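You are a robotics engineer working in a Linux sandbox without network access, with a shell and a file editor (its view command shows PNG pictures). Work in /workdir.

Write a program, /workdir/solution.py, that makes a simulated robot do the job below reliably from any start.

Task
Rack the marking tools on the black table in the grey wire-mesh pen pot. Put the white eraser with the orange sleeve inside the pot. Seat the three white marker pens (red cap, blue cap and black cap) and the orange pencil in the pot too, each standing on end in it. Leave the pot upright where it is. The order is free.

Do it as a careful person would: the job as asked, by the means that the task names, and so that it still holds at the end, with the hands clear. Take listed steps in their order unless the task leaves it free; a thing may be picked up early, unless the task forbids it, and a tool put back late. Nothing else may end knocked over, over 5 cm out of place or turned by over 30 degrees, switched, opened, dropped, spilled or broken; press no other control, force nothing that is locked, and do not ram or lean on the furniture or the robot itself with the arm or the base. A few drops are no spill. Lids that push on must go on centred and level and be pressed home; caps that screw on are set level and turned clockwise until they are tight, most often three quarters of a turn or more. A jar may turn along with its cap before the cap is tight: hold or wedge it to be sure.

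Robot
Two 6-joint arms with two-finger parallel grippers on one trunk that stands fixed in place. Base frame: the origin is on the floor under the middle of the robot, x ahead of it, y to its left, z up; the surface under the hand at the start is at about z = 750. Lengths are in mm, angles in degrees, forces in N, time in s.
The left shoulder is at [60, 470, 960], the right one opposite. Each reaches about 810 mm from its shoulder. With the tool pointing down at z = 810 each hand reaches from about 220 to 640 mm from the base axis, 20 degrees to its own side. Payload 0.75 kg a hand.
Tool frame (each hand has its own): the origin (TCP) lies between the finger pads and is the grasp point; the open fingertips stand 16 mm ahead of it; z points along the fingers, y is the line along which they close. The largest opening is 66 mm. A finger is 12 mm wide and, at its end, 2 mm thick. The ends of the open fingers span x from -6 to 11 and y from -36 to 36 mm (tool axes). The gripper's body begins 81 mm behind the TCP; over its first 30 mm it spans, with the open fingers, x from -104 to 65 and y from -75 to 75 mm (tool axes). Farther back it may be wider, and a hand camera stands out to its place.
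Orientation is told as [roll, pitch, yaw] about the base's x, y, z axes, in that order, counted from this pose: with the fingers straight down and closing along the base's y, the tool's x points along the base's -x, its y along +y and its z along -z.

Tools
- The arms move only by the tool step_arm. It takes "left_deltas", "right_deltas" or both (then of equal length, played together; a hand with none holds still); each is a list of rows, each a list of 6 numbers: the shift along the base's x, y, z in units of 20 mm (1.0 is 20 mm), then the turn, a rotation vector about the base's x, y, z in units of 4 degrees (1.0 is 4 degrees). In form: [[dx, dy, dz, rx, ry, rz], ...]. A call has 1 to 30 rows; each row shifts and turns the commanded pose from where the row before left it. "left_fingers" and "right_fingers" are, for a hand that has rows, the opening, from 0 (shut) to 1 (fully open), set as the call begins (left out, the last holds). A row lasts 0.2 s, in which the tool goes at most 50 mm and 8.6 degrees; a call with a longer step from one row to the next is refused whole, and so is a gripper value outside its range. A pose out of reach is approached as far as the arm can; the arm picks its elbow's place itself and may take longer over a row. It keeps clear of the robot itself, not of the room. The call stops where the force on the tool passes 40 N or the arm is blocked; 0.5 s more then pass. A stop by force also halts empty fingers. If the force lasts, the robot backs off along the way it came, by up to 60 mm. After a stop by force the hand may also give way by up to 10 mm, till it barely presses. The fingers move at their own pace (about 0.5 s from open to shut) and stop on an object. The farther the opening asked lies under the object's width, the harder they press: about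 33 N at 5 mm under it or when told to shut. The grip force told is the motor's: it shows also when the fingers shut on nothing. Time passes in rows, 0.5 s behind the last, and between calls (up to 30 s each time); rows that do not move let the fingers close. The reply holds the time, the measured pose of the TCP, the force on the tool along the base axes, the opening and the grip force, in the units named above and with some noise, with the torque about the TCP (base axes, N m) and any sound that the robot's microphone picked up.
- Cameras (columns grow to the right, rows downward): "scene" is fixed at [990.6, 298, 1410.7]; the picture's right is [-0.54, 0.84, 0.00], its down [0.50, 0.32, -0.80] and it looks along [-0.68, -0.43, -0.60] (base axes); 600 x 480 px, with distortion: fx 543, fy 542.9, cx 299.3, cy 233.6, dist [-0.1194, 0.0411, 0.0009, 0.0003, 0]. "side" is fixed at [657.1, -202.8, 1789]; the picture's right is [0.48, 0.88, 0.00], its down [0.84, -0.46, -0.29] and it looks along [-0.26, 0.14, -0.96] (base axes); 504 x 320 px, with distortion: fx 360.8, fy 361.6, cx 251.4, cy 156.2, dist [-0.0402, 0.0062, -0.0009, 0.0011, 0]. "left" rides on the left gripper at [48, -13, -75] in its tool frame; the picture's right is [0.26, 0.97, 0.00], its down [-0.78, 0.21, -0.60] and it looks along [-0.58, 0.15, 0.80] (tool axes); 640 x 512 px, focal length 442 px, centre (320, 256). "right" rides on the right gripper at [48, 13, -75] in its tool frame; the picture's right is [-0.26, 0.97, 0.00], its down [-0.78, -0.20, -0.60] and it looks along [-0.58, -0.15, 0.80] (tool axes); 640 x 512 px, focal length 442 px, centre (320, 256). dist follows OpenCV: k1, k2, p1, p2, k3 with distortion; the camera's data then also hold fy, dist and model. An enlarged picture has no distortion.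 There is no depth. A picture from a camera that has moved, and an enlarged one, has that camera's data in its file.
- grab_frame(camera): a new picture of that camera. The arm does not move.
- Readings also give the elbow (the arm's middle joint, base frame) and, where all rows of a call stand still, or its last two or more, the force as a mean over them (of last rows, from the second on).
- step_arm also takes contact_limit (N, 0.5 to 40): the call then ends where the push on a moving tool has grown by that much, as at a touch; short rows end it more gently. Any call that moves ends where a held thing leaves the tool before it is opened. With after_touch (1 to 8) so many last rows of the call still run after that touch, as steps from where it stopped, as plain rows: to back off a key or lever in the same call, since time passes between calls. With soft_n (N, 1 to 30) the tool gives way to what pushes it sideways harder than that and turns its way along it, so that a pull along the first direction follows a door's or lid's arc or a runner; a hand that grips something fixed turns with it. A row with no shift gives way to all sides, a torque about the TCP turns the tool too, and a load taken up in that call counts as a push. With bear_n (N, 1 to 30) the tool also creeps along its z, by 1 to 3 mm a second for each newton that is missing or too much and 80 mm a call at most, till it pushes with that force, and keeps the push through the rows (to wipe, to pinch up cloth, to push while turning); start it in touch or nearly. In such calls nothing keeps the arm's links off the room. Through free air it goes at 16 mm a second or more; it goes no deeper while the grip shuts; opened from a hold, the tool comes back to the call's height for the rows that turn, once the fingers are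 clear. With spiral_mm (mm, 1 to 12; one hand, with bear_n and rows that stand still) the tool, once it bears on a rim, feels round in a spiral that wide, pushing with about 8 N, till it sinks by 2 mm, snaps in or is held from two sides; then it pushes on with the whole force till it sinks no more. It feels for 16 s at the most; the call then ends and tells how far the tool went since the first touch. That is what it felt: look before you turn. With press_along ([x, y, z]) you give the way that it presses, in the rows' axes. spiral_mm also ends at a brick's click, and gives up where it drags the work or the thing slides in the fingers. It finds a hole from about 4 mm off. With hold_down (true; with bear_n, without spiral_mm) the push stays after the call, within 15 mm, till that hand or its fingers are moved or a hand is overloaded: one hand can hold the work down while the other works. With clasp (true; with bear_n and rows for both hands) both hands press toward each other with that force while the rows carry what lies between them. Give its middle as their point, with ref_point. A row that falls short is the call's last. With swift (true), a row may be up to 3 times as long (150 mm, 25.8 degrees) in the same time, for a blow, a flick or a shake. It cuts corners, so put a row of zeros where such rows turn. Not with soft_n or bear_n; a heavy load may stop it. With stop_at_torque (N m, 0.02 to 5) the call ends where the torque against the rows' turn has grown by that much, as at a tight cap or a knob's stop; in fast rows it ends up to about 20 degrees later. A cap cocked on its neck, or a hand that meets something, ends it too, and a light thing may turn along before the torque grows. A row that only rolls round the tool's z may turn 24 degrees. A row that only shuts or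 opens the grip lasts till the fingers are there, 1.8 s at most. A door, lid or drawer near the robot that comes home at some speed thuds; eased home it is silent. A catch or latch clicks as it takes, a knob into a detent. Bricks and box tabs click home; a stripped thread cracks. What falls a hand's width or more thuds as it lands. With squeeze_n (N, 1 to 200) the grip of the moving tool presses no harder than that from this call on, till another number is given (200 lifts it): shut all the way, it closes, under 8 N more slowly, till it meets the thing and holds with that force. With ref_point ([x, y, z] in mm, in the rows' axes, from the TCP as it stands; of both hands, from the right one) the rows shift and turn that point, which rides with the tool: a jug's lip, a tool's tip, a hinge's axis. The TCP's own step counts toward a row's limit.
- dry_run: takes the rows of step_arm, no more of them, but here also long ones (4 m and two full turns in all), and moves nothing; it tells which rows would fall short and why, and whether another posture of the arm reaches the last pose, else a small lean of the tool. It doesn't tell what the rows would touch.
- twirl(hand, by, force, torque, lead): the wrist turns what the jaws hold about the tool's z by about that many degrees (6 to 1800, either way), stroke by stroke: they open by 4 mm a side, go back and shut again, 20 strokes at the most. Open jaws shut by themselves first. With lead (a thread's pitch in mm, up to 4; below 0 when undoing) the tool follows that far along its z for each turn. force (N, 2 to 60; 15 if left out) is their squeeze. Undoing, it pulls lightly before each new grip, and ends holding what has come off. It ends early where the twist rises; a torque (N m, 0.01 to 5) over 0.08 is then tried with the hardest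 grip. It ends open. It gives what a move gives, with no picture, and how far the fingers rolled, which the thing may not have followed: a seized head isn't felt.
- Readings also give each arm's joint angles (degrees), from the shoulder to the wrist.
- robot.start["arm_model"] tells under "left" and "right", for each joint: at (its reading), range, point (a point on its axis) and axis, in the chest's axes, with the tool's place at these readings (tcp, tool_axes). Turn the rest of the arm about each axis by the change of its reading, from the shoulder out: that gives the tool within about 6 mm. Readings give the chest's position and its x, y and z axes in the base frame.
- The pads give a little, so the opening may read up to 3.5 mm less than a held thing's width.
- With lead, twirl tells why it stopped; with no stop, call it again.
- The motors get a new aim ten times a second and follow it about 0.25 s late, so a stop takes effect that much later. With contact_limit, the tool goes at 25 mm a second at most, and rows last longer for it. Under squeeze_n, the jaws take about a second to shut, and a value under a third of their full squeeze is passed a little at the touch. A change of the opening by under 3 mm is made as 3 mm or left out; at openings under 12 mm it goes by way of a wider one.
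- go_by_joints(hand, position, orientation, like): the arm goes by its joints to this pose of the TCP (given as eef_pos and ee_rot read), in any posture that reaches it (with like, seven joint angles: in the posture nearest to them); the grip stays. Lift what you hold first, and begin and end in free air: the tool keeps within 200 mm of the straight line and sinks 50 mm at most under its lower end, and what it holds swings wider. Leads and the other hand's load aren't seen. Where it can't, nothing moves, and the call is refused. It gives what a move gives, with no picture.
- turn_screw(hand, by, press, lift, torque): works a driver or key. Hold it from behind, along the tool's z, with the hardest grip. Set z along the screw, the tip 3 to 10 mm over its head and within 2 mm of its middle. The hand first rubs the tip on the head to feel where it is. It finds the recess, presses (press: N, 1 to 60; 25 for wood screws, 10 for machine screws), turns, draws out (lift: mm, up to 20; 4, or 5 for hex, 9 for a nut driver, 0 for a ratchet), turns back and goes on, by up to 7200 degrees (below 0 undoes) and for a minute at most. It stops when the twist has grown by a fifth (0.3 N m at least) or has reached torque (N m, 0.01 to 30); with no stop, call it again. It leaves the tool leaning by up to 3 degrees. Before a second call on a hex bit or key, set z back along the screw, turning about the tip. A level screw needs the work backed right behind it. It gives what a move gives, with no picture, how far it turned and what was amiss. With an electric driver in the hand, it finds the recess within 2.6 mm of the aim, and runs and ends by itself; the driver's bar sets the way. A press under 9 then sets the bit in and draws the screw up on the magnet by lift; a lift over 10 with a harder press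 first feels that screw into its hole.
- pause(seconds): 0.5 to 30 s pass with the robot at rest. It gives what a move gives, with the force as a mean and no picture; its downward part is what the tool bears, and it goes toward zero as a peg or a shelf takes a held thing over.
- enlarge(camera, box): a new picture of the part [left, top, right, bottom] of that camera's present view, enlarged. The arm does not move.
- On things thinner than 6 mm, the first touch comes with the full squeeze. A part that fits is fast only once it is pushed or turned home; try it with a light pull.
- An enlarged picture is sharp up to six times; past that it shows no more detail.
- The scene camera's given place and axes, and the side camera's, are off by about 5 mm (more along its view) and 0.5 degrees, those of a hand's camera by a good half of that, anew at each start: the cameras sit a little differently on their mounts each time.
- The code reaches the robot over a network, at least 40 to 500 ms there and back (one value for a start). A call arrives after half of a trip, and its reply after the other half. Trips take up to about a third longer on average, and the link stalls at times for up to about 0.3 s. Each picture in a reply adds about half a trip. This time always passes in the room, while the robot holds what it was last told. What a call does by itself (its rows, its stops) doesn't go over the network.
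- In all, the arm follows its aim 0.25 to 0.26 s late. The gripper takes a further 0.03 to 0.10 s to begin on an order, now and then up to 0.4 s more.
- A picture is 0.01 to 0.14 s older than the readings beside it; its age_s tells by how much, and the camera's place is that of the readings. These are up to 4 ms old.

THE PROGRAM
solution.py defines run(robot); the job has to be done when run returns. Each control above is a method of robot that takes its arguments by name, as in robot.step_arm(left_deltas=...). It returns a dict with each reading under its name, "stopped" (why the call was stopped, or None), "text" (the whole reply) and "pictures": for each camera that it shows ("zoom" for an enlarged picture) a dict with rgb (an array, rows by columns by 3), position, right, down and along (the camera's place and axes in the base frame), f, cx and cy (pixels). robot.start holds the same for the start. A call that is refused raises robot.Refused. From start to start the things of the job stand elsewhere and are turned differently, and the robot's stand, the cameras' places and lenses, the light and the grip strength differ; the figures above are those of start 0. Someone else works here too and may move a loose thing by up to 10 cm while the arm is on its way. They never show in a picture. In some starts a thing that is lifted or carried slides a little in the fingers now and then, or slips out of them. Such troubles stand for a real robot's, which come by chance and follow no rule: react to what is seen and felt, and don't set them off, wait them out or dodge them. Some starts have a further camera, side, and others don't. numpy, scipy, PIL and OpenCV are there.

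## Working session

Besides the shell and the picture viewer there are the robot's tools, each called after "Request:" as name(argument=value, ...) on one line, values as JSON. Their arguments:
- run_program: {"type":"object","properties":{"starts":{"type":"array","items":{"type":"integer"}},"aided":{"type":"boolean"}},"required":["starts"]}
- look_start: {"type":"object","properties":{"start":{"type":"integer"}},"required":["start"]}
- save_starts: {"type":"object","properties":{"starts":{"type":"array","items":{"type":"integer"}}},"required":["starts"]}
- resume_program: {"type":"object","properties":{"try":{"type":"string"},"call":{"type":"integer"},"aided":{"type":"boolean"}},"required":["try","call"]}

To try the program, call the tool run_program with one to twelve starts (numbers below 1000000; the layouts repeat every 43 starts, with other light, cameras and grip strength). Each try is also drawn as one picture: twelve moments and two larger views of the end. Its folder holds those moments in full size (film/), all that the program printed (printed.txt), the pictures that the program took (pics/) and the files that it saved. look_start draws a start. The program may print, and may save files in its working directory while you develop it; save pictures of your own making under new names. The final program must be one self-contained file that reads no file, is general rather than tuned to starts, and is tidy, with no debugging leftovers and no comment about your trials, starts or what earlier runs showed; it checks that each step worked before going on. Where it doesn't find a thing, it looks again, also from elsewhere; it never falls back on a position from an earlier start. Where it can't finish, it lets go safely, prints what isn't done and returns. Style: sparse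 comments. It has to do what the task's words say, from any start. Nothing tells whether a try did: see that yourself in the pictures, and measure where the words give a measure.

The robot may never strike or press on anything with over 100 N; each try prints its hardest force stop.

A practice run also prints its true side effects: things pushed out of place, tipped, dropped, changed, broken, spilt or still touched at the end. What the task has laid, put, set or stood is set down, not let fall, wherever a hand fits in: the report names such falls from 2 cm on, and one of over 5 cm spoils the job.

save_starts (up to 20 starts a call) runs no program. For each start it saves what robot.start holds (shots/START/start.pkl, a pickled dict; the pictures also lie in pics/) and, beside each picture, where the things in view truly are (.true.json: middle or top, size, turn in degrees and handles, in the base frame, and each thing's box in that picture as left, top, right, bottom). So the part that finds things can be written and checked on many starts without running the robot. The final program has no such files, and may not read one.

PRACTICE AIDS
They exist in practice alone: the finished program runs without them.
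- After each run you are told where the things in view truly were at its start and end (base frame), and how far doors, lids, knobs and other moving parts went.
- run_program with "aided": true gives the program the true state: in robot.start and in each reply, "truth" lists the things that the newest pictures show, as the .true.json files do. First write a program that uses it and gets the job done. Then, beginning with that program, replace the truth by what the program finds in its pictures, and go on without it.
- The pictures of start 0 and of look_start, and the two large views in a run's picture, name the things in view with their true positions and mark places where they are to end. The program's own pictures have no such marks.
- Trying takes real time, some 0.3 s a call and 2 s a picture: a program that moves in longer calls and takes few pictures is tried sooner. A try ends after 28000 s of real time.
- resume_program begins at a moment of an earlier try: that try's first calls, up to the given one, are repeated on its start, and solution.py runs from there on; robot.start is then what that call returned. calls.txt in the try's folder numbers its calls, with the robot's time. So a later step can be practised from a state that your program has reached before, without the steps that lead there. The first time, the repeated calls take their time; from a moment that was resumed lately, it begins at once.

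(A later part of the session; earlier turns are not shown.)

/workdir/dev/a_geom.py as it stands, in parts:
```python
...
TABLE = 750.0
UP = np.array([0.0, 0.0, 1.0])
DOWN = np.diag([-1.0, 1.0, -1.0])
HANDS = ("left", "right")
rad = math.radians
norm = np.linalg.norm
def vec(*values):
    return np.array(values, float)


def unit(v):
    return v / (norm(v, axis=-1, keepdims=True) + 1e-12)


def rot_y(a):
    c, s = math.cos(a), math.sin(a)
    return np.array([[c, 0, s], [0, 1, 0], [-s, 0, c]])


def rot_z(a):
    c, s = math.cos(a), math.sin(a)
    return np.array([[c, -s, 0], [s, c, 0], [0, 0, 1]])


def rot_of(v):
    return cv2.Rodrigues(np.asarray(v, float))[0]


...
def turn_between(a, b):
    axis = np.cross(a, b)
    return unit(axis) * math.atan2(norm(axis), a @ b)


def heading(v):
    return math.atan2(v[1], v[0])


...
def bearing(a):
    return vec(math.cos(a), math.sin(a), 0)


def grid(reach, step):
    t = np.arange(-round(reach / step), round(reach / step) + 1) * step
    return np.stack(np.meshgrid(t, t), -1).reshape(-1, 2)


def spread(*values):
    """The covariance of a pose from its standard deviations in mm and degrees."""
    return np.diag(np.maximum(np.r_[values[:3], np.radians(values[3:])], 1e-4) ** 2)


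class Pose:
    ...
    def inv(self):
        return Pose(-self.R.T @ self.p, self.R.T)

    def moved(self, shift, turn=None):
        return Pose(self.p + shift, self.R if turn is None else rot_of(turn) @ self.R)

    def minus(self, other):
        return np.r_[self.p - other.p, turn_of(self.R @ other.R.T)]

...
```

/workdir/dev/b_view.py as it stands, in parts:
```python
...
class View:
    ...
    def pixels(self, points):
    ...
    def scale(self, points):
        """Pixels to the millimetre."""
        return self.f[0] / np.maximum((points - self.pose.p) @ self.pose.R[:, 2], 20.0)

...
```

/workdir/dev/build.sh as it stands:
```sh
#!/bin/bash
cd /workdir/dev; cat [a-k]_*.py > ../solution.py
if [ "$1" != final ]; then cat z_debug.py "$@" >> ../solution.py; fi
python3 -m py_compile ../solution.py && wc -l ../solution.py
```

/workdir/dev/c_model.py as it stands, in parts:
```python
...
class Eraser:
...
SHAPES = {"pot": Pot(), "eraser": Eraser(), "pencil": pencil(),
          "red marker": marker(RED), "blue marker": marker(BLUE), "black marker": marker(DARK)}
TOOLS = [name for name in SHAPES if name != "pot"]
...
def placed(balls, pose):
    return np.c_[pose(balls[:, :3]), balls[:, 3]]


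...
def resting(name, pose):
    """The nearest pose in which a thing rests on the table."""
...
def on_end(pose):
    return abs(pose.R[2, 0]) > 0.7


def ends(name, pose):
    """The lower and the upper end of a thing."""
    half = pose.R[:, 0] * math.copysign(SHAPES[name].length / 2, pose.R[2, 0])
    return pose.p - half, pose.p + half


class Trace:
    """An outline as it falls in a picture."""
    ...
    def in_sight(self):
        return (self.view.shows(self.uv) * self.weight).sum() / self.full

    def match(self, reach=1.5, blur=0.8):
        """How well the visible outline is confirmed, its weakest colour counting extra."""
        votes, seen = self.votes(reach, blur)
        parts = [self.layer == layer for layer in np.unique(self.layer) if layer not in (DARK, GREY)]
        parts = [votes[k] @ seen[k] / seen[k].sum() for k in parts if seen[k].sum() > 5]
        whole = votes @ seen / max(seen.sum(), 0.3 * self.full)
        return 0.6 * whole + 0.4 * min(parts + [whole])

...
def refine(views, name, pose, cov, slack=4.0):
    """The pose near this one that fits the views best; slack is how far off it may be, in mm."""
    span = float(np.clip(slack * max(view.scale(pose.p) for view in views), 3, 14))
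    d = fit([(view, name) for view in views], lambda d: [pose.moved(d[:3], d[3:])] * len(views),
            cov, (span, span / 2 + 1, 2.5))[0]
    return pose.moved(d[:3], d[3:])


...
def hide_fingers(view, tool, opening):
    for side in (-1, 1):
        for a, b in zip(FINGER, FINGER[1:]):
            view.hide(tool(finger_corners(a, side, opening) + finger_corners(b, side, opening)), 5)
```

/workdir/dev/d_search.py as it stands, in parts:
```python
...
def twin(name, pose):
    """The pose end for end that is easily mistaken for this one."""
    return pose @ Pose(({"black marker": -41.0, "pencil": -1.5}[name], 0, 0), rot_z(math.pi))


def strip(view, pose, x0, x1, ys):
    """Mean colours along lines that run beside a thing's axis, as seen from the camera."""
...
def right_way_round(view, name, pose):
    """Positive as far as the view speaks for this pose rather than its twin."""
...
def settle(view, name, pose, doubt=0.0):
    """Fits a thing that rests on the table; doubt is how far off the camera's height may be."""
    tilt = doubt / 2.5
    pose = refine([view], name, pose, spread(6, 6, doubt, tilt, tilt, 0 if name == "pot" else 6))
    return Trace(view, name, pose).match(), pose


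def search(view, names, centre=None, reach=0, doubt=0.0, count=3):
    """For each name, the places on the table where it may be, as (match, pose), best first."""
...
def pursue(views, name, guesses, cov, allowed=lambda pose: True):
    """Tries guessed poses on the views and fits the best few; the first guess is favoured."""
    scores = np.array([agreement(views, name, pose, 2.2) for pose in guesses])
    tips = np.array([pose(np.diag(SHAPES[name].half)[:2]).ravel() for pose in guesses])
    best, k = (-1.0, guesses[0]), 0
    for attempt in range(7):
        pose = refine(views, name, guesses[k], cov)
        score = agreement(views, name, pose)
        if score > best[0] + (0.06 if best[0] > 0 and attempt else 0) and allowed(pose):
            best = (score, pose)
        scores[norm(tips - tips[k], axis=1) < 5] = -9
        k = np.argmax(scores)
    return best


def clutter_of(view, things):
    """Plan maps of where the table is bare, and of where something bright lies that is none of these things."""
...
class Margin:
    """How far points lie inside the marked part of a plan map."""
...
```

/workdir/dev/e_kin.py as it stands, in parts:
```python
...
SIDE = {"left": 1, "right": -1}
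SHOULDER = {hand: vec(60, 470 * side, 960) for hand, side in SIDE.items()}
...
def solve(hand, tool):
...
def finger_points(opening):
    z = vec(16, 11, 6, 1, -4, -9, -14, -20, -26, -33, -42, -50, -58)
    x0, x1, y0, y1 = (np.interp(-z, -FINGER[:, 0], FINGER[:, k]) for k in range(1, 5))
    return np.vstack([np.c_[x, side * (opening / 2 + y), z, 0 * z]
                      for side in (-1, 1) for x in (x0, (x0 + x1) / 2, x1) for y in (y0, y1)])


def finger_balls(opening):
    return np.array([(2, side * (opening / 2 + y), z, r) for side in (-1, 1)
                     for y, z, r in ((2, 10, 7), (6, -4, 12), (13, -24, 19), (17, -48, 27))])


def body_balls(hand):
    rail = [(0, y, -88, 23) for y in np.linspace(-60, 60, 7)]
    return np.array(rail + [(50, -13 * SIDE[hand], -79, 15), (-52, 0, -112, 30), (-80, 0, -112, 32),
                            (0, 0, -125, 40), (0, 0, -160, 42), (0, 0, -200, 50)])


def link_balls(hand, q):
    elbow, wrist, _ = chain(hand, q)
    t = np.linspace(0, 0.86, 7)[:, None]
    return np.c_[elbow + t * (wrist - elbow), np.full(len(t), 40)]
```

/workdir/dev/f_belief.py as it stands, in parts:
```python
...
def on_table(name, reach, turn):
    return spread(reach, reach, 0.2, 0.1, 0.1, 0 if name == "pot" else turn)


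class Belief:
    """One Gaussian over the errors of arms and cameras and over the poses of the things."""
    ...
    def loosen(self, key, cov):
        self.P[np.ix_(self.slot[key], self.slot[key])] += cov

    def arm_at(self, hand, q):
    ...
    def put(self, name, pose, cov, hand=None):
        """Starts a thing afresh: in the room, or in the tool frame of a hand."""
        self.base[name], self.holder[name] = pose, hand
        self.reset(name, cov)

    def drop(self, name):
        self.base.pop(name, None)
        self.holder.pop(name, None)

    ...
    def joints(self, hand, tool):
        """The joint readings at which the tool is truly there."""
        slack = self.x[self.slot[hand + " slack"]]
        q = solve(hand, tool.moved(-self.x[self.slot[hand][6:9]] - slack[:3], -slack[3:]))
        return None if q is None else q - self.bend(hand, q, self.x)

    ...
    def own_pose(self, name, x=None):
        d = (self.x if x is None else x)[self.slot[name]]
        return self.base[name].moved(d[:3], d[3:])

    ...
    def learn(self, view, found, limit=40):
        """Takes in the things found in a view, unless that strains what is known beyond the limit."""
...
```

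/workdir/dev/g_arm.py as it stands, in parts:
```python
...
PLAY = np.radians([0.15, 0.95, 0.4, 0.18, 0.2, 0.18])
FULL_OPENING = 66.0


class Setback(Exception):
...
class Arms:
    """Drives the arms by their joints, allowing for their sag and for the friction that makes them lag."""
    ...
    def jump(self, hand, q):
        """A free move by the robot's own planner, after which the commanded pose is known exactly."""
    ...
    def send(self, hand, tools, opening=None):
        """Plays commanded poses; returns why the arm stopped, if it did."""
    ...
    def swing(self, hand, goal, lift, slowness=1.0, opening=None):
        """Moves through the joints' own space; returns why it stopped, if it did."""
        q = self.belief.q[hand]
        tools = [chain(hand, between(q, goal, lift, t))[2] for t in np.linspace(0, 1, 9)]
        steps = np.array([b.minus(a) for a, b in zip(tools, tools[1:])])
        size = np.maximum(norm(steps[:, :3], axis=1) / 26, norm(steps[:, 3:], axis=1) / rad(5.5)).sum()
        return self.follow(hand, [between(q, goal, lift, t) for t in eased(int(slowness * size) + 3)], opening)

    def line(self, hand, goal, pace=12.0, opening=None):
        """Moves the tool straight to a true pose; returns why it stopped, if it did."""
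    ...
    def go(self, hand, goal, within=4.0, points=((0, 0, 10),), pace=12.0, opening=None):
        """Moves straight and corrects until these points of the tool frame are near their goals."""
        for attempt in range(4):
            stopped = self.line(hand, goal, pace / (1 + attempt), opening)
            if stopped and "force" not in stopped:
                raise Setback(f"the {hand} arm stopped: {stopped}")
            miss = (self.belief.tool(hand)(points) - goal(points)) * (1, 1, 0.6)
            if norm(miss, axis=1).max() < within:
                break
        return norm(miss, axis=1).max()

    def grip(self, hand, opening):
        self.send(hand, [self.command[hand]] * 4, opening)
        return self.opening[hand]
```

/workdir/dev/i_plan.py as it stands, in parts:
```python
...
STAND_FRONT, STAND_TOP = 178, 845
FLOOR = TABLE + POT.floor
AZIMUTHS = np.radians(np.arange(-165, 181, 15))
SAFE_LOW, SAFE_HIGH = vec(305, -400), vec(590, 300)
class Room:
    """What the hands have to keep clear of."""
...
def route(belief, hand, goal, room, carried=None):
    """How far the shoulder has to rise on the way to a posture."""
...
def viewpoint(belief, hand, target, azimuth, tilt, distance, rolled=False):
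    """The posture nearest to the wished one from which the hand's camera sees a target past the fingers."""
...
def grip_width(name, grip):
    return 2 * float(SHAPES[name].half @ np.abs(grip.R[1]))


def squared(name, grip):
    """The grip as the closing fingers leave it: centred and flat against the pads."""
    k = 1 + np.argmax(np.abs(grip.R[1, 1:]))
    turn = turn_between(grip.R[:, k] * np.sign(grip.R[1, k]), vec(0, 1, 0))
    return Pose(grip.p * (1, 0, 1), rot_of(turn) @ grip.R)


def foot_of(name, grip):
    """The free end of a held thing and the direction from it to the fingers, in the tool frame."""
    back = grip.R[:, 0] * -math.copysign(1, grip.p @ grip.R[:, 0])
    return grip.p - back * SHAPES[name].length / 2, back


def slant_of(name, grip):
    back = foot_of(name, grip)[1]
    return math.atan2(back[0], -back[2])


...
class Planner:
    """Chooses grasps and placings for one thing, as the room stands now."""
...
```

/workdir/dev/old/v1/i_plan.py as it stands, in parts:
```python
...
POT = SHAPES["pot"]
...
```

```bash
cd /workdir/dev && cat > h_eyes.py <<'E'


# ---------------------------------------------------------------- looking

ENOUGH = {"pot": 0.2, "eraser": 0.5, "pencil": 0.42, "red marker": 0.42, "blue marker": 0.42, "black marker": 0.33}
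HELD = spread(3, 0.5, 3, 1, 4, 1)
LOOSE = spread(3, 3, 2, 4, 4, 4)
FLOOR = TABLE + POT.floor
PINCH = vec(2, 0, 10)


def tinted(view, pose):
    """Whether a marker's barrel has a red or a blue cap at either end."""
    for option in (pose, twin("black marker", pose)):
        cap = strip(view, option, 28, 60, vec(-3, 0, 3))
        if cap is not None:
            r, g, b = cap.mean(0)
            if max(r - max(g, b), b - r) > 0.3 * (cap.mean() + 25):
                return True
    return False


def inside(name, pose, pot, margin=0.0):
    balls = placed(SHAPES[name].balls, pose)
    low = balls[balls[:, 2] < TABLE + POT.height]
    return len(low) > 0 and (norm(low[:, :2] - pot[:2], axis=1) + low[:, 3]).max() < POT.inner + margin


def pen_guesses(name, pose, pot):
    """Ways in which a pen may have come to stand in the pot."""
    room, (foot, top) = POT.inner - SHAPES[name].radius, ends(name, pose)
    fine, coarse = (spots[norm(spots, axis=1) < room + 1] for spots in (grid(35, 3.5), grid(32, 8)))
    rim = [room * bearing(a)[:2] for a in np.radians(np.arange(0, 360, 10))]
    lines = [(a, a) for a in fine] + [((foot - pot)[:2], b) for b in fine] + [(a, b) for a in coarse for b in rim]
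    for a, b in lines:
        way = unit(vec(*(b - a), POT.height - POT.floor))
        yield Pose(vec(*(pot[:2] + a), FLOOR + 1) + way * SHAPES[name].length / 2, rot_of(turn_between(top - foot, way)) @ pose.R)


def eraser_guesses(pot):
    """Ways in which the eraser may stand, lean or lie in the pot."""
    chance = np.random.default_rng(0)
    for _ in range(4500):
        pitch = chance.choice([0, math.pi / 2, -math.pi / 2, chance.uniform(-1.4, 1.4), chance.uniform(-1.4, 1.4)])
        R = rot_z(chance.uniform(0, 2 * math.pi)) @ rot_y(pitch) @ rot_of((chance.choice([0, 0, math.pi / 2]), 0, 0))
        spot = (POT.inner - 8 - 14 * math.cos(pitch)) * chance.uniform(-1, 1, 2)
        pose = Pose((*(pot[:2] + spot), FLOOR + np.abs(R[2]) @ Eraser.half), R)
        if inside("eraser", pose, pot, -1):
            yield pose


class Eyes:
    def __init__(self, robot, belief, arms):
        self.robot, self.belief, self.arms = robot, belief, arms
        self.fixed = {camera: View(picture, camera) for camera, picture in robot.start["pictures"].items()
                      if camera in ("scene", "side")}
        self.racked, self.facing = [], {}
        self.ruled_out = {name: [] for name in SHAPES}
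        self.bare = self.clear = None

    def view(self, camera, about=None, reach=0):
        """A new picture, if asked enlarged about a point; None where that point is out of the picture."""
        if about is None:
            picture = self.robot.grab_frame(camera=camera)["pictures"][camera]
        else:
            wide = self.fixed[camera]
            wide.pose = self.belief.camera(wide)
            uv, half = wide.pixels(about), max(reach * wide.scale(about), 20)
            if np.any(uv < 0) or np.any(uv > wide.size):
                return None
            box = np.r_[np.maximum(uv - half, 0), np.minimum(uv + half, wide.size - 1)]
            picture = self.robot.enlarge(camera=camera, box=[int(v) for v in box])["pictures"]["zoom"]
        view = View(picture, camera)
        if camera in HANDS:
            tool = view.told @ self.belief.mount[camera].inv()
            self.belief.arm_at(camera, solve(camera, tool))
            hide_fingers(view, tool, self.arms.opening[camera])
        self.furnish(view)
        return view

    def views(self, hand, about, reach):
        views = [self.view(hand)] + [self.view(camera, about, reach) for camera in self.fixed]
        return [view for view in views if view]

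    def furnish(self, *views):
        for view in views:
            view.pose, view.blockers = self.belief.camera(view), self.belief.balls()
            for hand in HANDS:
                if hand != view.camera:
                    gripper = np.vstack([finger_balls(self.arms.opening[hand]), body_balls(hand)])
                    view.blockers[hand] = np.vstack([placed(gripper, self.belief.tool(hand)),
                                                     link_balls(hand, self.belief.q[hand])])

    def plausible(self, view, name, match, pose):
        if match < ENOUGH[name] or name == "black marker" and tinted(view, pose):
            return False
        return name == "pot" or "pot" not in self.belief.base or norm((pose.p - self.belief.pose("pot").p)[:2]) > 40

    def locate(self, view, name, reach=0):
        """The pose in which the view shows a thing, or None; reach widens the search on the table."""
        expected, cov = self.belief.pose(name), self.belief.doubt(view, name)
        sigma = math.sqrt(np.linalg.eigvalsh(cov[:3, :3])[-1])
        if not reach and Trace(view, name, expected).in_sight() < (0.3 if sigma < 8 else 0.15):
            return None
        fixed_in_place = self.belief.holder[name] or name in self.racked
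        options = []
        if sigma < 8 or fixed_in_place or on_end(expected):
            pose = refine([view], name, expected, 2 * cov + spread(1, 1, 0.5, 0.3, 0.3, 0.5), 2 * sigma + 2)
            options.append((Trace(view, name, pose).match(), pose))
        if fixed_in_place or on_end(expected) and options[0][0] > 0.35:
            return options[0][1] if options[0][0] > 0.33 else None
        if not options or options[0][0] < ENOUGH[name] + 0.2:
            doubt = min(math.sqrt(cov[2, 2]), 8)
            options += search(view, [name], expected.p, min(3 * sigma + 12, 90) + reach, doubt, 2)[name]
        options = [(match, pose) for match, pose in options if self.plausible(view, name, match, pose)]
        return max(options, key=lambda entry: entry[0])[1] if options else None

    def turn_about(self, view, name, pose):
        """Weighs up which way round the pencil or the black marker lies, and returns its pose in the view."""
        known = self.belief.pose(name)
        if pose.R[:, 0] @ known.R[:, 0] < 0:
            pose = twin(name, pose)
        evidence = right_way_round(view, name, pose) * min(view.scale(pose.p), 1.5)
        self.facing[name] = self.facing.get(name, 0) + float(np.clip(evidence, -3, 3))
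        if self.facing[name] < 0:
            self.facing[name] *= -1
            self.belief.put(name, twin(name, known), on_table(name, 30, 15))
            pose = twin(name, pose)
        return settle(view, name, pose, 2)[1]

    def has_moved(self, view, name, pose):
        cov = self.belief.doubt(view, name)
        floor = 1.5 + 0.3 * math.sqrt(np.diag(cov)[:3].max())
        k = [0, 1] if name == "pot" else [0, 1, 5]
        miss = pose.minus(self.belief.pose(name))
        strain = miss[k] @ np.linalg.solve((cov + spread(floor, floor, 0, 0, 0, 2))[np.ix_(k, k)], miss[k])
        return strain > 16 or name == "eraser" and norm(miss[3:5]) > 0.7

    def lay(self, name, pose, reach=40):
        if name == "pot" and name in self.belief.base:
            shift = (pose.p - self.belief.pose(name).p) * (1, 1, 0)
            for other in self.racked:
                self.belief.put(other, self.belief.pose(other).moved(shift), LOOSE)
        self.belief.put(name, resting(name, pose), on_table(name, reach, reach / 2))

    def observe(self, view, names=None, hunt=None):
        """Learns from a view; returns the things that it confirms."""
        belief, found = self.belief, {}
        self.furnish(view)
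        for name in names or [name for name in belief.base if name not in self.racked]:
            pose = self.locate(view, name, 120 if name == hunt else 0)
            if pose is None:
                continue
            if not belief.holder[name] and name not in self.racked:
                if name in ("pencil", "black marker"):
                    pose = self.turn_about(view, name, pose)
                if self.has_moved(view, name, pose):
                    self.lay(name, pose)
            found[name] = pose
        if not found or belief.learn(view, found):
            return set(found)
        for left_out in found if len(found) > 1 else ():
            rest = {name: pose for name, pose in found.items() if name != left_out}
            if belief.learn(view, rest, 25):
                return set(rest)
        return set()

    def discover(self, view, names, centre=None, reach=0, doubt=0.0):
        """Searches a view for things whose places aren't known."""
        found = {}
        for name, options in search(view, names, centre, reach, doubt).items():
            options = [pose for match, pose in options if self.plausible(view, name, match, pose)
                       and all(norm(pose.p - place) > 25 for place in self.ruled_out[name])]
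            if options:
                found[name], self.facing[name] = options[0], 0.3
                self.lay(name, options[0])
        if found:
            self.belief.learn(view, found)
        return set(found)

    def map_table(self, view):
        bare, littered = clutter_of(view, [placed(SHAPES[name].balls, self.belief.pose(name)) for name in self.belief.base])
        self.bare, self.clear = Margin(bare), Margin(~littered)

    def check_grip(self, views, name):
        """Finds how a held thing sits in the fingers, however it may have slid."""
        belief = self.belief
        hand = belief.holder[name]
        tool, grip = belief.tool(hand), belief.own_pose(name)
        guesses = [grip] + [Pose(PINCH, rot_y(a)) @ Pose(-PINCH) @ grip @ Pose((slide, 0, 0))
                            for a in np.radians(np.arange(-44, 45, 2)) for slide in range(-24, 25, 6)]
        guesses = [tool @ guess for guess in guesses if abs(guess.inv()(PINCH)[0]) < SHAPES[name].length / 2 + 4]
        axes = np.kron(np.eye(2), tool.R)
        self.furnish(*views)
        score, pose = pursue(views, name, guesses or [tool @ grip], axes @ (HELD + spread(0, 1, 0, 0, 0, 0)) @ axes.T)
        if score < 0.28:
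            return False
        belief.put(name, squared(name, tool.inv() @ pose), HELD, hand)
        for view in views:
            self.observe(view)
        return True

    def check_racked(self, views, name, thorough):
        """Finds how a thing stands in the pot; False if it isn't seen there."""
        belief = self.belief
        pose, pot = belief.pose(name), belief.pose("pot").p
        others = np.vstack([balls for other, balls in belief.balls([name]).items() if other in self.racked] + [[(0, 0, 0, 1)]])

        def allowed(option):
            own = placed(SHAPES[name].balls, option)
            overlap = (own[:, 3:] + others[:, 3] - cdist(own[:, :3], others[:, :3])).max()
            return inside(name, option, pot, 4) and overlap < 6

        self.furnish(*views)
        score, found = pursue(views, name, [pose], LOOSE, allowed)
        if thorough or score < 0.4:
            guesses = eraser_guesses(pot) if name == "eraser" else pen_guesses(name, pose, pot)
            score, found = pursue(views, name, [pose] + [guess for guess in guesses if allowed(guess)], LOOSE, allowed)
        if score < 0.25:
            return False
        belief.put(name, found, spread(1.5, 1.5, 1.5, 2, 2, 2))
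        return True
E
python3 - <<'E'
def sub(f,a,b,n=1):
    s=open(f).read(); assert a in s,(f,a); open(f,'w').write(s.replace(a,b,n))
sub('i_plan.py','FLOOR = TABLE + POT.floor\n','')
sub('d_search.py','''    for attempt in range(7):
''','''    for attempt in range(min(7, len(guesses))):
''')
E
cat > j_job.py <<'E'


# ---------------------------------------------------------------- the job

ORDER = ["eraser", "red marker", "blue marker", "black marker", "pencil"]
ATTEMPTS = 12


def differs(a, b, shift, degrees):
    d = a.minus(b)
    return norm(d[:3]) > shift or norm(d[3:]) > rad(degrees)


class Job:
    def __init__(self, robot):
        self.robot, self.belief = robot, Belief()
        self.arms = Arms(robot, self.belief)
        self.eyes = Eyes(robot, self.belief, self.arms)
        self.racked, self.unseen = self.eyes.racked, set()
        self.calibrated, self.exit, self.goal = set(), {}, {}
        self.failed = {name: [] for name in TOOLS}
        self.relays, self.attempts = dict.fromkeys(TOOLS, 0), dict.fromkeys(TOOLS, 0)

    def held(self, hand):
        return next((name for name, holder in self.belief.holder.items() if holder == hand), None)

    def planner(self, name):
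        return Planner(self.belief, name, self.racked, self.eyes.bare, self.eyes.clear)

    def travel(self, hand, goal, opening=None):
        if goal is None:
            raise Setback(f"the {hand} arm can't get there")
        name = self.held(hand)
        carried = placed(SHAPES[name].balls, self.belief.own_pose(name)) if name else None
        for slowness in (1, 1.5, 2.5, 4):
            lift = route(self.belief, hand, goal, Room(self.belief, [name]), carried)
            stopped = self.arms.swing(hand, goal, lift, slowness, opening)
            if not stopped:
                return
            if "force" not in stopped:
                break
        raise Setback(f"the {hand} arm stopped: {stopped}")

    def park(self, *hands):
        for hand in hands:
            if np.abs(self.belief.q[hand] - PARKED[hand]).max() > rad(6):
                self.travel(hand, PARKED[hand])

    def look(self, hand, hunt=None):
        return self.eyes.observe(self.eyes.view(hand), hunt=hunt)

    def use(self, hand):
        """Clears the other arm away; the first time, looks from several sides to learn how this one truly stands."""
        belief = self.belief
        self.park(*(other for other in HANDS if other != hand))
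        if hand in self.calibrated or "pot" not in belief.base:
            return
        handy = SHOULDER[hand] + vec(330, -200 * SIDE[hand], 0)
        near = sorted((name for name in belief.base if name not in self.racked), key=lambda name: norm(belief.pose(name).p - handy))
        target = np.mean([belief.pose(name).p for name in near[:2] + ["pot"]], 0)
        outward = heading(target - SHOULDER[hand])
        for turn, tilt, distance, rolled in ((0, 10, 380, False), (60, 20, 300, False), (-60, 20, 300, False),
                                             (-50, 40, 330, True), (50, 40, 330, True)):
            q = viewpoint(belief, hand, target, outward + rad(turn), rad(tilt), distance, rolled)
            if q is not None:
                self.travel(hand, q)
                self.look(hand)
        self.calibrated.add(hand)

    def missing(self):
        return [name for name in SHAPES if name not in self.belief.base]

    def survey(self):
        self.park(*HANDS)
        view = self.eyes.view("scene")
        if self.belief.base:
            self.eyes.observe(view)
        if self.missing():
            self.eyes.discover(view, self.missing())
        self.eyes.map_table(view)

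    def find(self, name):
        """Looks for a thing with the fixed cameras, then closer up, then with the hands' cameras."""
        belief, eyes = self.belief, self.eyes
        self.survey()
        spots = [vec(x, y, TABLE) for y in (0, 230, -230, 440, -440) for x in (330, 520, 700)]
        for camera in sorted(eyes.fixed, reverse=True):
            for spot in spots:
                view = name not in belief.base and eyes.view(camera, spot, 190)
                if view:
                    eyes.discover(view, self.missing(), spot, 130, 2)
        for spot in sorted(spots, key=lambda spot: spot[1] < 0):
            if name not in belief.base:
                hand = "left" if spot[1] >= 0 else "right"
                self.use(hand)
                self.travel(hand, viewpoint(belief, hand, spot, heading(spot - SHOULDER[hand]), rad(10), 380), FULL_OPENING)
                eyes.discover(eyes.view(hand), self.missing(), spot, 220, 4)
        if name not in belief.base:
            eyes.ruled_out[name].clear()
            self.attempts[name if name != "pot" else "eraser"] += ATTEMPTS // 3
            raise Setback(f"the {name} can't be found")

    def approach(self, name):
        """Chooses a hand and a grasp, and makes sure from above where the thing is."""
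        belief = self.belief
        for _ in range(3):
            planned = belief.pose(name)
            hand, grasp = self.planner(name).grasp(HANDS, self.failed[name], self.relays[name])
            self.use(hand)
            azimuth = heading(-grasp.tool(planned).R[:, 0])
            for turn, distance in ((0, 240), (60, 320)):
                self.travel(hand, viewpoint(belief, hand, belief.pose(name).p, azimuth + rad(turn), rad(10), distance), FULL_OPENING)
                if name in self.look(hand, name):
                    break
            else:
                self.eyes.ruled_out[name].append(belief.pose(name).p)
                belief.drop(name)
                raise Setback(f"the {name} isn't where it was")
            if not differs(belief.pose(name), planned, 7, 6):
                return hand, grasp
        raise Setback(f"the {name} keeps moving")

    def pick(self, hand, grasp):
        belief, arms, name = self.belief, self.arms, grasp.name
        planned = belief.pose(name)

        def tool(height):
            return grasp.tool(belief.pose(name)).moved(height * UP)

        self.travel(hand, belief.joints(hand, tool(60)), grasp.opening)
        self.exit[hand] = tool(60)
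        self.failed[name].append(tool(0))
        for height, within in ((60, 6), (18, 2.5)):
            arms.go(hand, tool(height), within)
            if name not in self.look(hand) or differs(belief.pose(name), planned, 10, 10):
                raise Setback(f"the {name} isn't where it was")
        arms.go(hand, tool(10), 2.0, pace=5)
        arms.line(hand, tool(0 if on_end(planned) else -4), 3)
        if belief.tool(hand).p[2] > tool(5.5).p[2]:
            raise Setback(f"the fingers don't get down beside the {name}")
        if not -5 < arms.grip(hand, 0) - grasp.width < 5:
            arms.grip(hand, max(grasp.opening, arms.opening[hand] + 8))
            raise Setback(f"the fingers missed the {name}")
        belief.put(name, squared(name, grasp.grip), HELD, hand)
        self.goal[name] = grasp.goal
        arms.go(hand, belief.tool(hand).moved(20 * UP), 20, pace=5)
        self.leave(hand)
        self.failed[name].pop()

    def leave(self, hand):
        """Goes back up the way the hand came down."""
        if hand in self.exit:
            self.arms.go(hand, self.exit.pop(hand), 15, pace=8)

    def inspect(self, hand, name):
        """Looks at the held thing and its surroundings from all cameras."""
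        belief = self.belief
        if self.arms.opening[hand] < 0.45 * grip_width(name, belief.own_pose(name)):
            raise Setback(f"the {name} has slipped out")
        about = belief.pose(name).p
        if norm((about - belief.pose("pot").p)[:2]) < 100:
            about = (about + belief.pose("pot").p + 50 * UP) / 2
        return self.eyes.check_grip(self.eyes.views(hand, about, 140), name)

    def deliver(self, hand, name):
        """Takes a held thing to the pot, or to a place on the table from which it is better taken."""
        belief = self.belief
        self.inspect(hand, name)
        for _ in range(4):
            planner, grip = self.planner(name), belief.own_pose(name)
            placing = planner.placing(hand, grip, self.goal[name])
            if placing.cost > 10 + self.attempts[name] and self.goal[name] != "lay":
                self.goal[name] = "lay"
                continue
            if placing.pose is None:
                raise Setback(f"there is no place for the {name}")
            top = 60 if placing.goal != "pot" else 120 if name == "eraser" else 150
            self.travel(hand, belief.joints(hand, placing.tool(grip, top)))
            self.inspect(hand, name)
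            shift = (belief.pose("pot").p - planner.room.pot) * (1, 1, 0) * (placing.goal == "pot")
            if norm(shift) < 6 and norm(foot_of(name, belief.own_pose(name))[0] - foot_of(name, grip)[0]) < 8:
                placing.pose = placing.pose.moved(shift)
                return self.lower(hand, name, placing, top)
        raise Setback(f"the {name} doesn't keep still in the fingers")

    def lower(self, hand, name, placing, top):
        belief, arms = self.belief, self.arms

        def tool(height):
            return placing.tool(belief.own_pose(name), height)

        self.exit[hand] = tool(top)
        for height in [h for h in (top - 8, 112, 80, 45, 12) if h < top - 5]:
            watched = (foot_of(name, belief.own_pose(name))[0], PINCH)
            if arms.go(hand, tool(height), 2.0, watched, 8) > 7:
                raise Setback(f"something is in the way of the {name}")
            if height in (112, 45) and placing.goal == "pot":
                belief.loosen(name, HELD / 9)
                if name not in self.look(hand):
                    self.inspect(hand, name)
        arms.go(hand, tool(-1.5), 20, pace=3)
        pose = belief.pose(name)
        arms.grip(hand, max(grip_width(name, belief.own_pose(name)) + (5 if name == "eraser" else 8), 15))
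        if placing.goal == "pot":
            belief.put(name, pose, LOOSE)
            belief.loosen("pot", on_table("pot", 1.5, 0))
            self.racked.append(name)
        else:
            self.eyes.lay(name, pose, 4)
            self.relays[name] += placing.goal == "lay"
        arms.go(hand, belief.tool(hand).moved(placing.way * 25), 20, pace=4)
        self.leave(hand)
        if placing.goal == "pot":
            self.review(hand)

    def review(self, hand):
        """Looks into the pot and notes how everything in it stands."""
        belief, eyes = self.belief, self.eyes
        self.unseen = set(self.racked)
        for turn in (0, 70):
            middle = belief.pose("pot").p + 70 * UP
            self.travel(hand, viewpoint(belief, hand, middle, heading(middle - SHOULDER[hand]) + rad(turn), rad(15), 260), FULL_OPENING)
            views = eyes.views(hand, middle, 100)
            for view in views:
                eyes.observe(view, ["pot"])
            self.unseen -= {name for name in self.racked
                            if name in self.unseen and eyes.check_racked(views, name, name == self.racked[-1])}
            if self.racked[-1] not in self.unseen:
                return
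        belief.drop(self.racked.pop())

    def recover(self):
        """Brings the hands back into free air and notes what has been lost."""
        belief = self.belief
        for hand in HANDS:
            self.arms.rest(hand)
            name = self.held(hand)
            lost = name and self.arms.opening[hand] < 0.45 * grip_width(name, belief.own_pose(name))
            if lost:
                belief.put(name, belief.pose(name), LOOSE)
            self.leave(hand)
            if lost and norm((belief.pose(name).p - belief.pose("pot").p)[:2]) < 90:
                self.racked.append(name)
                self.review(hand)
            elif lost:
                belief.drop(name)

    def advance(self, name):
        """One pick and one placing that bring a thing nearer to the pot."""
        for needed in ("pot", name):
            if needed not in self.belief.base:
                self.find(needed)
        if not self.belief.holder[name]:
            self.pick(*self.approach(name))
        self.deliver(self.belief.holder[name], name)

    def run(self):
        for hand in HANDS:
            self.arms.jump(hand, PARKED[hand])
        self.survey()
        if "side" in self.eyes.fixed:
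            self.eyes.observe(self.eyes.view("side"), [name for name in TOOLS if name in self.belief.base])
        while True:
            name = next((name for name in ORDER if name not in self.racked and self.attempts[name] < ATTEMPTS), None)
            if name is None:
                break
            self.attempts[name] += 1
            try:
                self.advance(name)
            except Setback as trouble:
                print(trouble)
                self.recover()
        self.park(*HANDS)
        print("not racked:", [name for name in TOOLS if name not in self.racked], "unseen", self.unseen)


def run(robot):
    Job(robot).run()
E
python3 - <<'E'
def sub(f,a,b,n=1):
    s=open(f).read(); assert a in s,(f,a); open(f,'w').write(s.replace(a,b,n))
sub('g_arm.py','''FULL_OPENING = 66.0
''','''FULL_OPENING = 66.0
PARKED = {hand: solve(hand, Pose((280, 500 * side, 1080), DOWN)) for hand, side in SIDE.items()}
''')
sub('g_arm.py','''            if norm(miss, axis=1).max() < within:
                break
''','''            if norm(miss, axis=1).max() < within or miss[:, 2].min() > 7 and not stopped:
                break
''')
sub('g_arm.py','''    def grip(self, hand, opening):''','''    def rest(self, hand):
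        self.send(hand, [self.command[hand]] * 4)

    def grip(self, hand, opening):''')
E
cat > z_debug.py <<'E'


import pickle, copy, time, traceback
np.set_printoptions(precision=1, suppress=True, linewidth=220, legacy='1.25')
KIND = {'pot': 'pen pot', 'eraser': 'eraser', 'pencil': 'orange pencil'}
class Spy:
    def __init__(s, robot):
        s.robot, s.start, s.Refused = robot, robot.start, robot.Refused
        s.n, s.t, s.truth, s.pic, s.log, s.npic = 0, 0, robot.start.get('truth', []), None, [], 0
    def __getattr__(s, name):
        def call(**k):
            o = getattr(s.robot, name)(**k); s.n += 1; s.t = o.get('t', s.t); s.truth = o.get('truth', s.truth)
            if o.get('pictures'):
                (c, p), = list(o['pictures'].items())[:1]; s.npic += 1; s.pic = (s.n, c, {a: b for a, b in p.items() if a != 'rgb'})
            if o.get('stopped'): print(f'[{s.n}] STOP', o['stopped'])
            extra = [l for l in o['text'].split('\n') if any(w in l.lower() for w in ('sound', 'thud', 'click', 'heard', 'slid', 'left the'))]
            if extra: print(f'[{s.n}] TEXT', extra)
            if 'left_eef_pos' in o: s.last = o
            return o
        return call
def true_of(spy, name, pose):
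    c = [t for t in spy.truth if t['name'] == KIND.get(name, 'marker pen')]
    mid = pose.p + (49 * UP if name == 'pot' else 0)
    return min(c, key=lambda t: norm(t['centre'] - mid)) if c else None
def tell(spy, belief, name, P=None):
    P = P or belief.pose(name); t = true_of(spy, name, P)
    if t is None: return f'{name[:3]}@{P.p.round()}' + (f' lean {math.degrees(math.acos(min(1, abs(P.R[2, 0])))):.0f}' if abs(P.R[2, 0]) > .1 else '')
    e = P.p + (49 * UP if name == 'pot' else 0) - t['centre']
    s = f'{name[:3]}{e}'
    if name != 'pot' and (t.get('tilt') or abs(P.R[2, 0]) > .1):
        a = P.R[:, 0] * np.sign(P.R[2, 0]); s += f' az{math.degrees(heading(a)):.0f} el{math.degrees(math.asin(min(1, a[2]))):.0f} (T yaw{t.get("yaw"):.0f} tilt{t.get("tilt")} z{t.get("foot_top_z")[0]:.0f})'
    return s
def plain(o):
    if isinstance(o, Pose): return ('pose', o.p.copy(), o.R.copy())
    if isinstance(o, dict): return {k: plain(v) for k, v in o.items()}
    return copy.deepcopy(o)
def run(robot):
    spy = Spy(robot); job = Job(spy); B = job.belief; G = globals()
    def hook(obj, name, after=None, before=None):
        f = obj[name] if isinstance(obj, dict) else getattr(obj, name)
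        def g(*a, **k):
            if before: before(*a, **k)
            r = f(*a, **k)
            if after: after(r, *a, **k)
            return r
        if isinstance(obj, dict): obj[name] = g
        else: setattr(obj, name, g)
    def snap(r, camera, *a, **k):
        if r is not None:
            r.call = spy.pic[0]
            spy.log.append(dict(pic=spy.pic, npic=spy.npic, camera=camera, belief=plain({k: getattr(B, k) for k in ('x', 'P', 'base', 'holder', 'q', 'mount')}),
                                opening=dict(job.arms.opening), truth=spy.truth, racked=list(job.racked), facing=dict(job.eyes.facing)))
    hook(job.eyes, 'view', snap)
    def seen(r, view, *a, **k):
        print(f'[{view.call}] t={spy.t:.0f} {view.camera}:', '; '.join(tell(spy, B, n) + f' m{Trace(view, n, B.pose(n)).match():.2f}' for n in sorted(r)))
    hook(job.eyes, 'observe', seen); hook(job.eyes, 'discover', seen)
    def pursued(r, views, name, guesses, *a, **k):
        print(f'[{views[0].call}] pursue n={len(guesses)} score {r[0]:.2f}', tell(spy, B, name, r[1]), 'moved', (r[1].p - guesses[0].p), f'{math.degrees(norm(turn_between(r[1].R[:, 0], guesses[0].R[:, 0]))):.0f}deg',
              ' '.join(f'{v.camera[:2]}:{Trace(v, name, r[1]).match():.2f}/{Trace(v, name, r[1]).in_sight():.1f}' for v in views))
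    hook(G, 'pursue', pursued)
    hook(job.arms, 'go', lambda r, hand, goal, *a, **k: print(f'[{spy.n}] go {goal.p.round()} miss {r:.1f} off {B.tool(hand).p - goal.p} w {job.arms.opening[hand]} F {spy.last.get(hand + "_ft_force")}'))
    hook(job.arms, 'grip', lambda r, hand, w: print(f'[{spy.n}] grip {w:.0f} -> {r} tool {B.tool(hand).p} lowest {placed(finger_points(r), B.tool(hand))[:, 2].min():.1f}'))
    hook(job, 'travel', lambda r, hand, goal, *a, **k: print(f'[{spy.n}] travel {hand} {np.degrees(goal).round()} err {np.degrees(np.abs(B.q[hand] - goal)).max():.1f}'))
    hook(job, 'advance', before=lambda name, *a: print('=====', name))
    hook(job, 'recover', before=lambda: print('!!!!! RECOVER', spy.n))
    def grasped(r, self, *a):
        hand, g = r; T = g.tool(B.pose(g.name))
        print(f'plan {hand} cost {self.cost:.1f} {g.goal} slant {math.degrees(slant_of(g.name, g.grip)):.0f} tool {T.p.round()} az {math.degrees(heading(-T.R[:, 0])):.0f} cpu {time.process_time() - t0:.0f}')
    hook(Planner, 'grasp', grasped)
    def lowering(hand, name, P, top):
        f, t = ends(name, P.pose); o = B.pose('pot').p + 4 * UP if P.goal == 'pot' else 0
        print(f'lower {P.goal} cost {P.cost:.1f} foot {f - o} top {t - o} az {math.degrees(heading(P.tool(B.own_pose(name)).R[:, 2])):.0f}')
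    hook(job, 'lower', before=lowering)
    def reviewed(r, hand):
        tp = true_of(spy, 'pot', B.pose('pot'))
        for t in spy.truth if tp else ():
            d = np.array(t['centre'], float) - tp['centre']
            if norm(d[:2]) < 60: print('   TRUE', t['name'], d if t is not tp else t['centre'], 'yaw', t['yaw'], 'tilt', t['tilt'], t['foot_top_z'])
    hook(job, 'review', reviewed)
    hook(job.eyes, 'lay', lambda r, name, pose, *a: print('lay', name, pose.p))
    if 'extra' in G: extra(job, spy, hook)
    t0 = time.process_time()
    try: job.run()
    except Exception: print(traceback.format_exc())
    print('cpu', round(time.process_time() - t0), 'calls', spy.n, 'pictures', len(spy.log), 'attempts', job.attempts)
    for h in HANDS: k = B.x[B.slot[h]]; print(h, np.degrees(k[:6]), k[6:9], k[15:18], 'sd', np.sqrt(np.diag(B.P))[B.slot[h]][15:18])
    for c in job.eyes.fixed: k = B.x[B.slot[c]]; print(c, k[:3], np.degrees(k[3:]))
    pickle.dump(spy.log, open('log.pkl', 'wb'))
E
./build.sh
```

```text
1897 ../solution.py
```

Request:
run_program(starts=[19,0], aided=true)

```text
start 19: the program ran to its end; ended at 549 s after 276 calls; force stops 0; side effects: none; picture: runs/010_start19/film.png
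truly, at the start (base frame, mm): eraser middle [537.0, -352.0, 756.0], turned 154.0 degrees; pen pot middle [500.0, -124.0, 799.0], turned -90.0 degrees; marker pen middle [587.0, 99.0, 759.0], turned 98.0 degrees; marker pen middle [423.0, -25.0, 759.0], turned -12.0 degrees; marker pen middle [421.0, -214.0, 759.0], turned -84.0 degrees; orange pencil middle [328.0, -264.0, 753.0], turned 163.0 degrees; white tailor's chalk middle [350.0, -324.0, 753.0], turned -90.0 degrees; narrow cloth offcut middle [715.0, -329.0, 751.0], its own corners [[645.0, -275.0, 751.0], [699.0, -378.0, 752.0], [782.0, -349.0, 750.0], [784.0, -295.0, 762.0]], 100% lying open
truly, at the end (base frame, mm): eraser middle [507.0, -125.0, 785.0], turned -64.0 degrees; pen pot middle [501.0, -125.0, 799.0], turned -90.0 degrees; marker pen middle [509.0, -103.0, 821.0], turned -179.0 degrees; marker pen middle [515.0, -145.0, 821.0], turned 0.0 degrees; marker pen middle [478.0, -131.0, 821.0], turned -42.0 degrees; orange pencil middle [479.0, -111.0, 816.0], turned -6.0 degrees; white tailor's chalk middle [350.0, -324.0, 753.0], turned -90.0 degrees
.0 off [1.7 2.2 1.8] w 6.5 F [0.4, 4.8, 4.9]
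[268] grip 16 -> 15.5 tool [462.3 -95.3 870.1] lowest 859.0
[269] go [459. -94. 895.] miss 1.7 off [-0.4  0.8 -2.5] w 15.5 F [-0.8, -4.1, -6.9]
[270] go [ 441.  -86. 1020.] miss 1.1 off [-0.2  0.7  1.5] w 15.5 F [-0.8, -4.1, -6.5]
[272] travel right [38. 11. 96.  2. 56.  1.] err 0.5
[273] t=538 right: pot[-3.7  0.1 -0.5] m0.38
[274] t=538 scene: pot[-3.7  0.2 -0.5] m0.41
[275] t=538 side: pot[-3.7  0.2 -0.6] m0.54
[273] pursue n=1 score 0.35 era[-4.5 -0.2 -0.7] az13 el89 (T yaw-64 tilt90 z754) moved [ 0.1 -0.1 -0.3] 0deg ri:0.28/0.6 sc:0.49/0.6 si:0.27/0.5
[273] pursue n=768 score 0.35 era[-4.5 -0.2 -0.7] az13 el89 (T yaw-64 tilt90 z754) moved [ 0.1 -0.1 -0.3] 0deg ri:0.28/0.6 sc:0.49/0.6 si:0.27/0.5
[273] pursue n=1 score 0.42 red[-4.2 -1.1  0.6] az-39 el90 (T yaw-179 tilt90 z754) moved [ 0.  -0.   0.1] 0deg ri:0.56/0.3 sc:0.42/1.0 si:0.34/1.0
[273] pursue n=1 score 0.41 blu[-3.2 -1.3  0.5] az10 el90 (T yaw0 tilt90 z754) moved [ 0.1 -0.1 -0. ] 0deg ri:0.27/1.0 sc:0.45/1.0 si:0.51/0.8
[273] pursue n=1 score 0.32 bla[-2.2  1.2 -0. ] az-32 el90 (T yaw-42 tilt90 z754) moved [ 0.1 -0.1  0.2] 0deg ri:0.55/1.0 sc:0.28/0.5 si:0.11/0.9
[273] pursue n=476 score 0.32 bla[-2.2  1.2 -0. ] az-32 el90 (T yaw-42 tilt90 z754) moved [ 0.1 -0.1  0.2] 0deg ri:0.55/1.0 sc:0.28/0.5 si:0.11/0.9
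[273] pursue n=1 score 0.17 pen[0.3 6.4 1.5] az142 el79 (T yaw-6 tilt100 z753) moved [-2.6  0.7 -0.3] 4deg ri:0.30/0.8 sc:-0.16/0.8 si:0.37/1.0
[273] pursue n=1429 score 0.62 pen[-3.3  0.5  1.1] az175 el77 (T yaw-6 tilt100 z753) moved [-6.1 -5.1 -0.7] 6deg ri:0.52/0.8 sc:0.84/0.8 si:0.49/1.0
   TRUE eraser [  6.   0. -14.] yaw -64.0 tilt 90 [754.0, 816.0]
   TRUE pen pot [501.0, -125.0, 799.0] yaw -90.0 tilt 0 [750.0, 848.0]
   TRUE marker pen [ 8. 22. 22.] yaw -179.0 tilt 90 [754.0, 889.0]
   TRUE marker pen [ 14. -20.  22.] yaw 0.0 tilt 90 [754.0, 889.0]
   TRUE marker pen [-23.  -6.  22.] yaw -42.0 tilt 90 [754.0, 889.0]
   TRUE orange pencil [-22.  14.  17.] yaw -6.0 tilt 100 [753.0, 880.0]
[276] travel right [ -8. -26. 111.   0.  95.  -8.] err 0.3
not racked: [] unseen set()
cpu 61 calls 276 pictures 103 attempts {'eraser': 2, 'pencil': 1, 'red marker': 2, 'blue marker': 1, 'black marker': 1}
left [ 1.  -0.3  0.4 -3.7 -1.4 -2.2] [-5.9  2.9 -0.7] [0.8 0.1 1.6] sd [0.4 0.6 0.9]
right [ 0.4  0.2  0.4 -1.9  2.2 -1.3] [4.5 4.4 1.9] [-1.2 -1.9 -0.4] sd [0.3 0.4 0.5]
scene [-3.  -4.1  3.2] [ 0.6 -0.2 -0.5]
side [ 2.5 -7.2 -3.2] [ 0.1  0.2 -0.1]

start 0: the program ran to its end; ended at 1293 s after 748 calls; force stops 0; side effects: pencil is still touched; picture: runs/010_start0/film.png
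truly, at the start (base frame, mm): eraser middle [585.0, -126.0, 756.0], turned 102.0 degrees; pen pot middle [500.0, -124.0, 799.0], turned -90.0 degrees; marker pen middle [499.0, 140.0, 759.0], turned -84.0 degrees; marker pen middle [400.0, -8.0, 759.0], turned 166.0 degrees; marker pen middle [492.0, -416.0, 759.0], turned 19.0 degrees; orange pencil middle [360.0, -92.0, 753.0], turned 20.0 degrees; white tailor's chalk middle [350.0, -324.0, 753.0], turned -90.0 degrees
truly, at the end (base frame, mm): eraser middle [513.0, -119.0, 785.0], turned 150.0 degrees; pen pot middle [503.0, -135.0, 799.0], turned -87.0 degrees; marker pen middle [489.0, -114.0, 821.0], turned -34.0 degrees; marker pen middle [528.0, -143.0, 821.0], turned 44.0 degrees; marker pen middle [503.0, -147.0, 821.0], turned -5.0 degrees; orange pencil middle [319.0, -494.0, 1058.0], turned 2.0 degrees; white tailor's chalk middle [350.0, -324.0, 753.0], turned -90.0 degrees
lt97 z907) m0.77; pot[-1.1 -2.5 -0.5] m0.70
[725] t=1253 side: pen[-0.5 -2.2 -0.4] az162 el83 (T yaw-16 tilt97 z907) m0.88; pot[-1.1 -2.5 -0.5] m0.48
[726] travel right [ 65.  30.  83. -74.  84. -61.] err 1.1
[727] pursue n=361 score 0.73 pen[-1.  -2.3 -0.6] az-179 el82 (T yaw3 tilt98 z910) moved [-0.1 -0.3 -0.6] 0deg ri:-0.03/0.2 sc:0.80/0.9 si:0.86/1.0
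[727] t=1258 right: 
[728] t=1258 scene: pen[-0.6 -2.1 -0.5] az180 el82 (T yaw3 tilt98 z910) m0.80; pot[-1.1 -2.5 -0.5] m0.70
[729] t=1258 side: pen[-0.8 -2.2 -0.6] az-179 el82 (T yaw3 tilt98 z910) m0.86; pot[-1.1 -2.5 -0.5] m0.49
lower pot cost 0.4 foot [-15.   -2.5   0.5] top [-32.8  -2.5 127.3] az -29
[731] go [ 438. -132. 1007.] miss 17.1 off [ 4.1  8.2 14.3] w 5.8 F [-6.5, -11.0, 1.1]
something is in the way of the pencil
!!!!! RECOVER 731
[734] go [ 437. -132. 1015.] miss 4.2 off [-1.6 -3.3  2.2] w 5.8 F [8.9, 17.6, -3.9]
===== pencil
[735] pursue n=361 score 0.74 pen[-1.2 -2.1 -1. ] az167 el83 (T yaw-12 tilt97 z906) moved [ 0.  -0.1  0.5] 0deg ri:0.08/0.1 sc:0.77/0.9 si:0.87/1.0
[735] t=1268 right: 
[736] t=1268 scene: pen[-1.  -1.9 -1. ] az164 el83 (T yaw-12 tilt97 z906) m0.77; pot[-1.1 -2.5 -0.5] m0.70
[737] t=1268 side: pen[-1. -2. -1.] az166 el83 (T yaw-12 tilt97 z906) m0.88; pot[-1.1 -2.5 -0.5] m0.48
[738] travel right [ 65.  30.  83. -74.  84. -61.] err 1.5
[739] pursue n=361 score 0.74 pen[-1.2 -2.8 -0.5] az179 el82 (T yaw0 tilt98 z912) moved [-0.4 -0.2 -0.1] 0deg ri:0.02/0.2 sc:0.80/0.9 si:0.88/1.0
[739] t=1273 right: 
[740] t=1273 scene: pen[-0.9 -2.5 -0.4] az177 el83 (T yaw0 tilt98 z912) m0.79; pot[-1.1 -2.5 -0.5] m0.71
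[741] t=1273 side: pen[-1.2 -2.8 -0.5] az179 el82 (T yaw0 tilt98 z912) m0.87; pot[-1.1 -2.5 -0.5] m0.49
lower pot cost 0.4 foot [-15.   -2.5   0.5] top [-32.8  -2.5 127.3] az -29
[743] go [ 438. -132. 1007.] miss 17.1 off [ 5.4  7.  14.2] w 5.8 F [-6.3, -15.1, 0.2]
something is in the way of the pencil
!!!!! RECOVER 743
[746] go [ 437. -132. 1015.] miss 4.1 off [-0.6 -3.6  2.2] w 5.8 F [8.8, 17.1, -4.4]
[748] travel right [ -8. -26. 111.   0.  95.  -8.] err 3.2
not racked: ['pencil'] unseen {'eraser'}
cpu 120 calls 748 pictures 293 attempts {'eraser': 9, 'pencil': 12, 'red marker': 1, 'blue marker': 4, 'black marker': 10}
left [ 0.8 -0.3  0.1 -3.2  0.8  5.6] [ 4.4 -1.5 -0.2] [ 0.9 -1.3  3.5] sd [0.4 0.6 0.9]
right [-0.6  0.2 -0.1  0.7  2.3 -2.3] [ 4.9 -2.6  1.4] [-1.1  1.8  6.5] sd [0.2 0.3 0.4]
scene [-0.8 -2.   4.1] [ 0.1 -0.1 -0.1]
side [-2.3  2.4  2.7] [-0.3 -0.2 -0.2]
```

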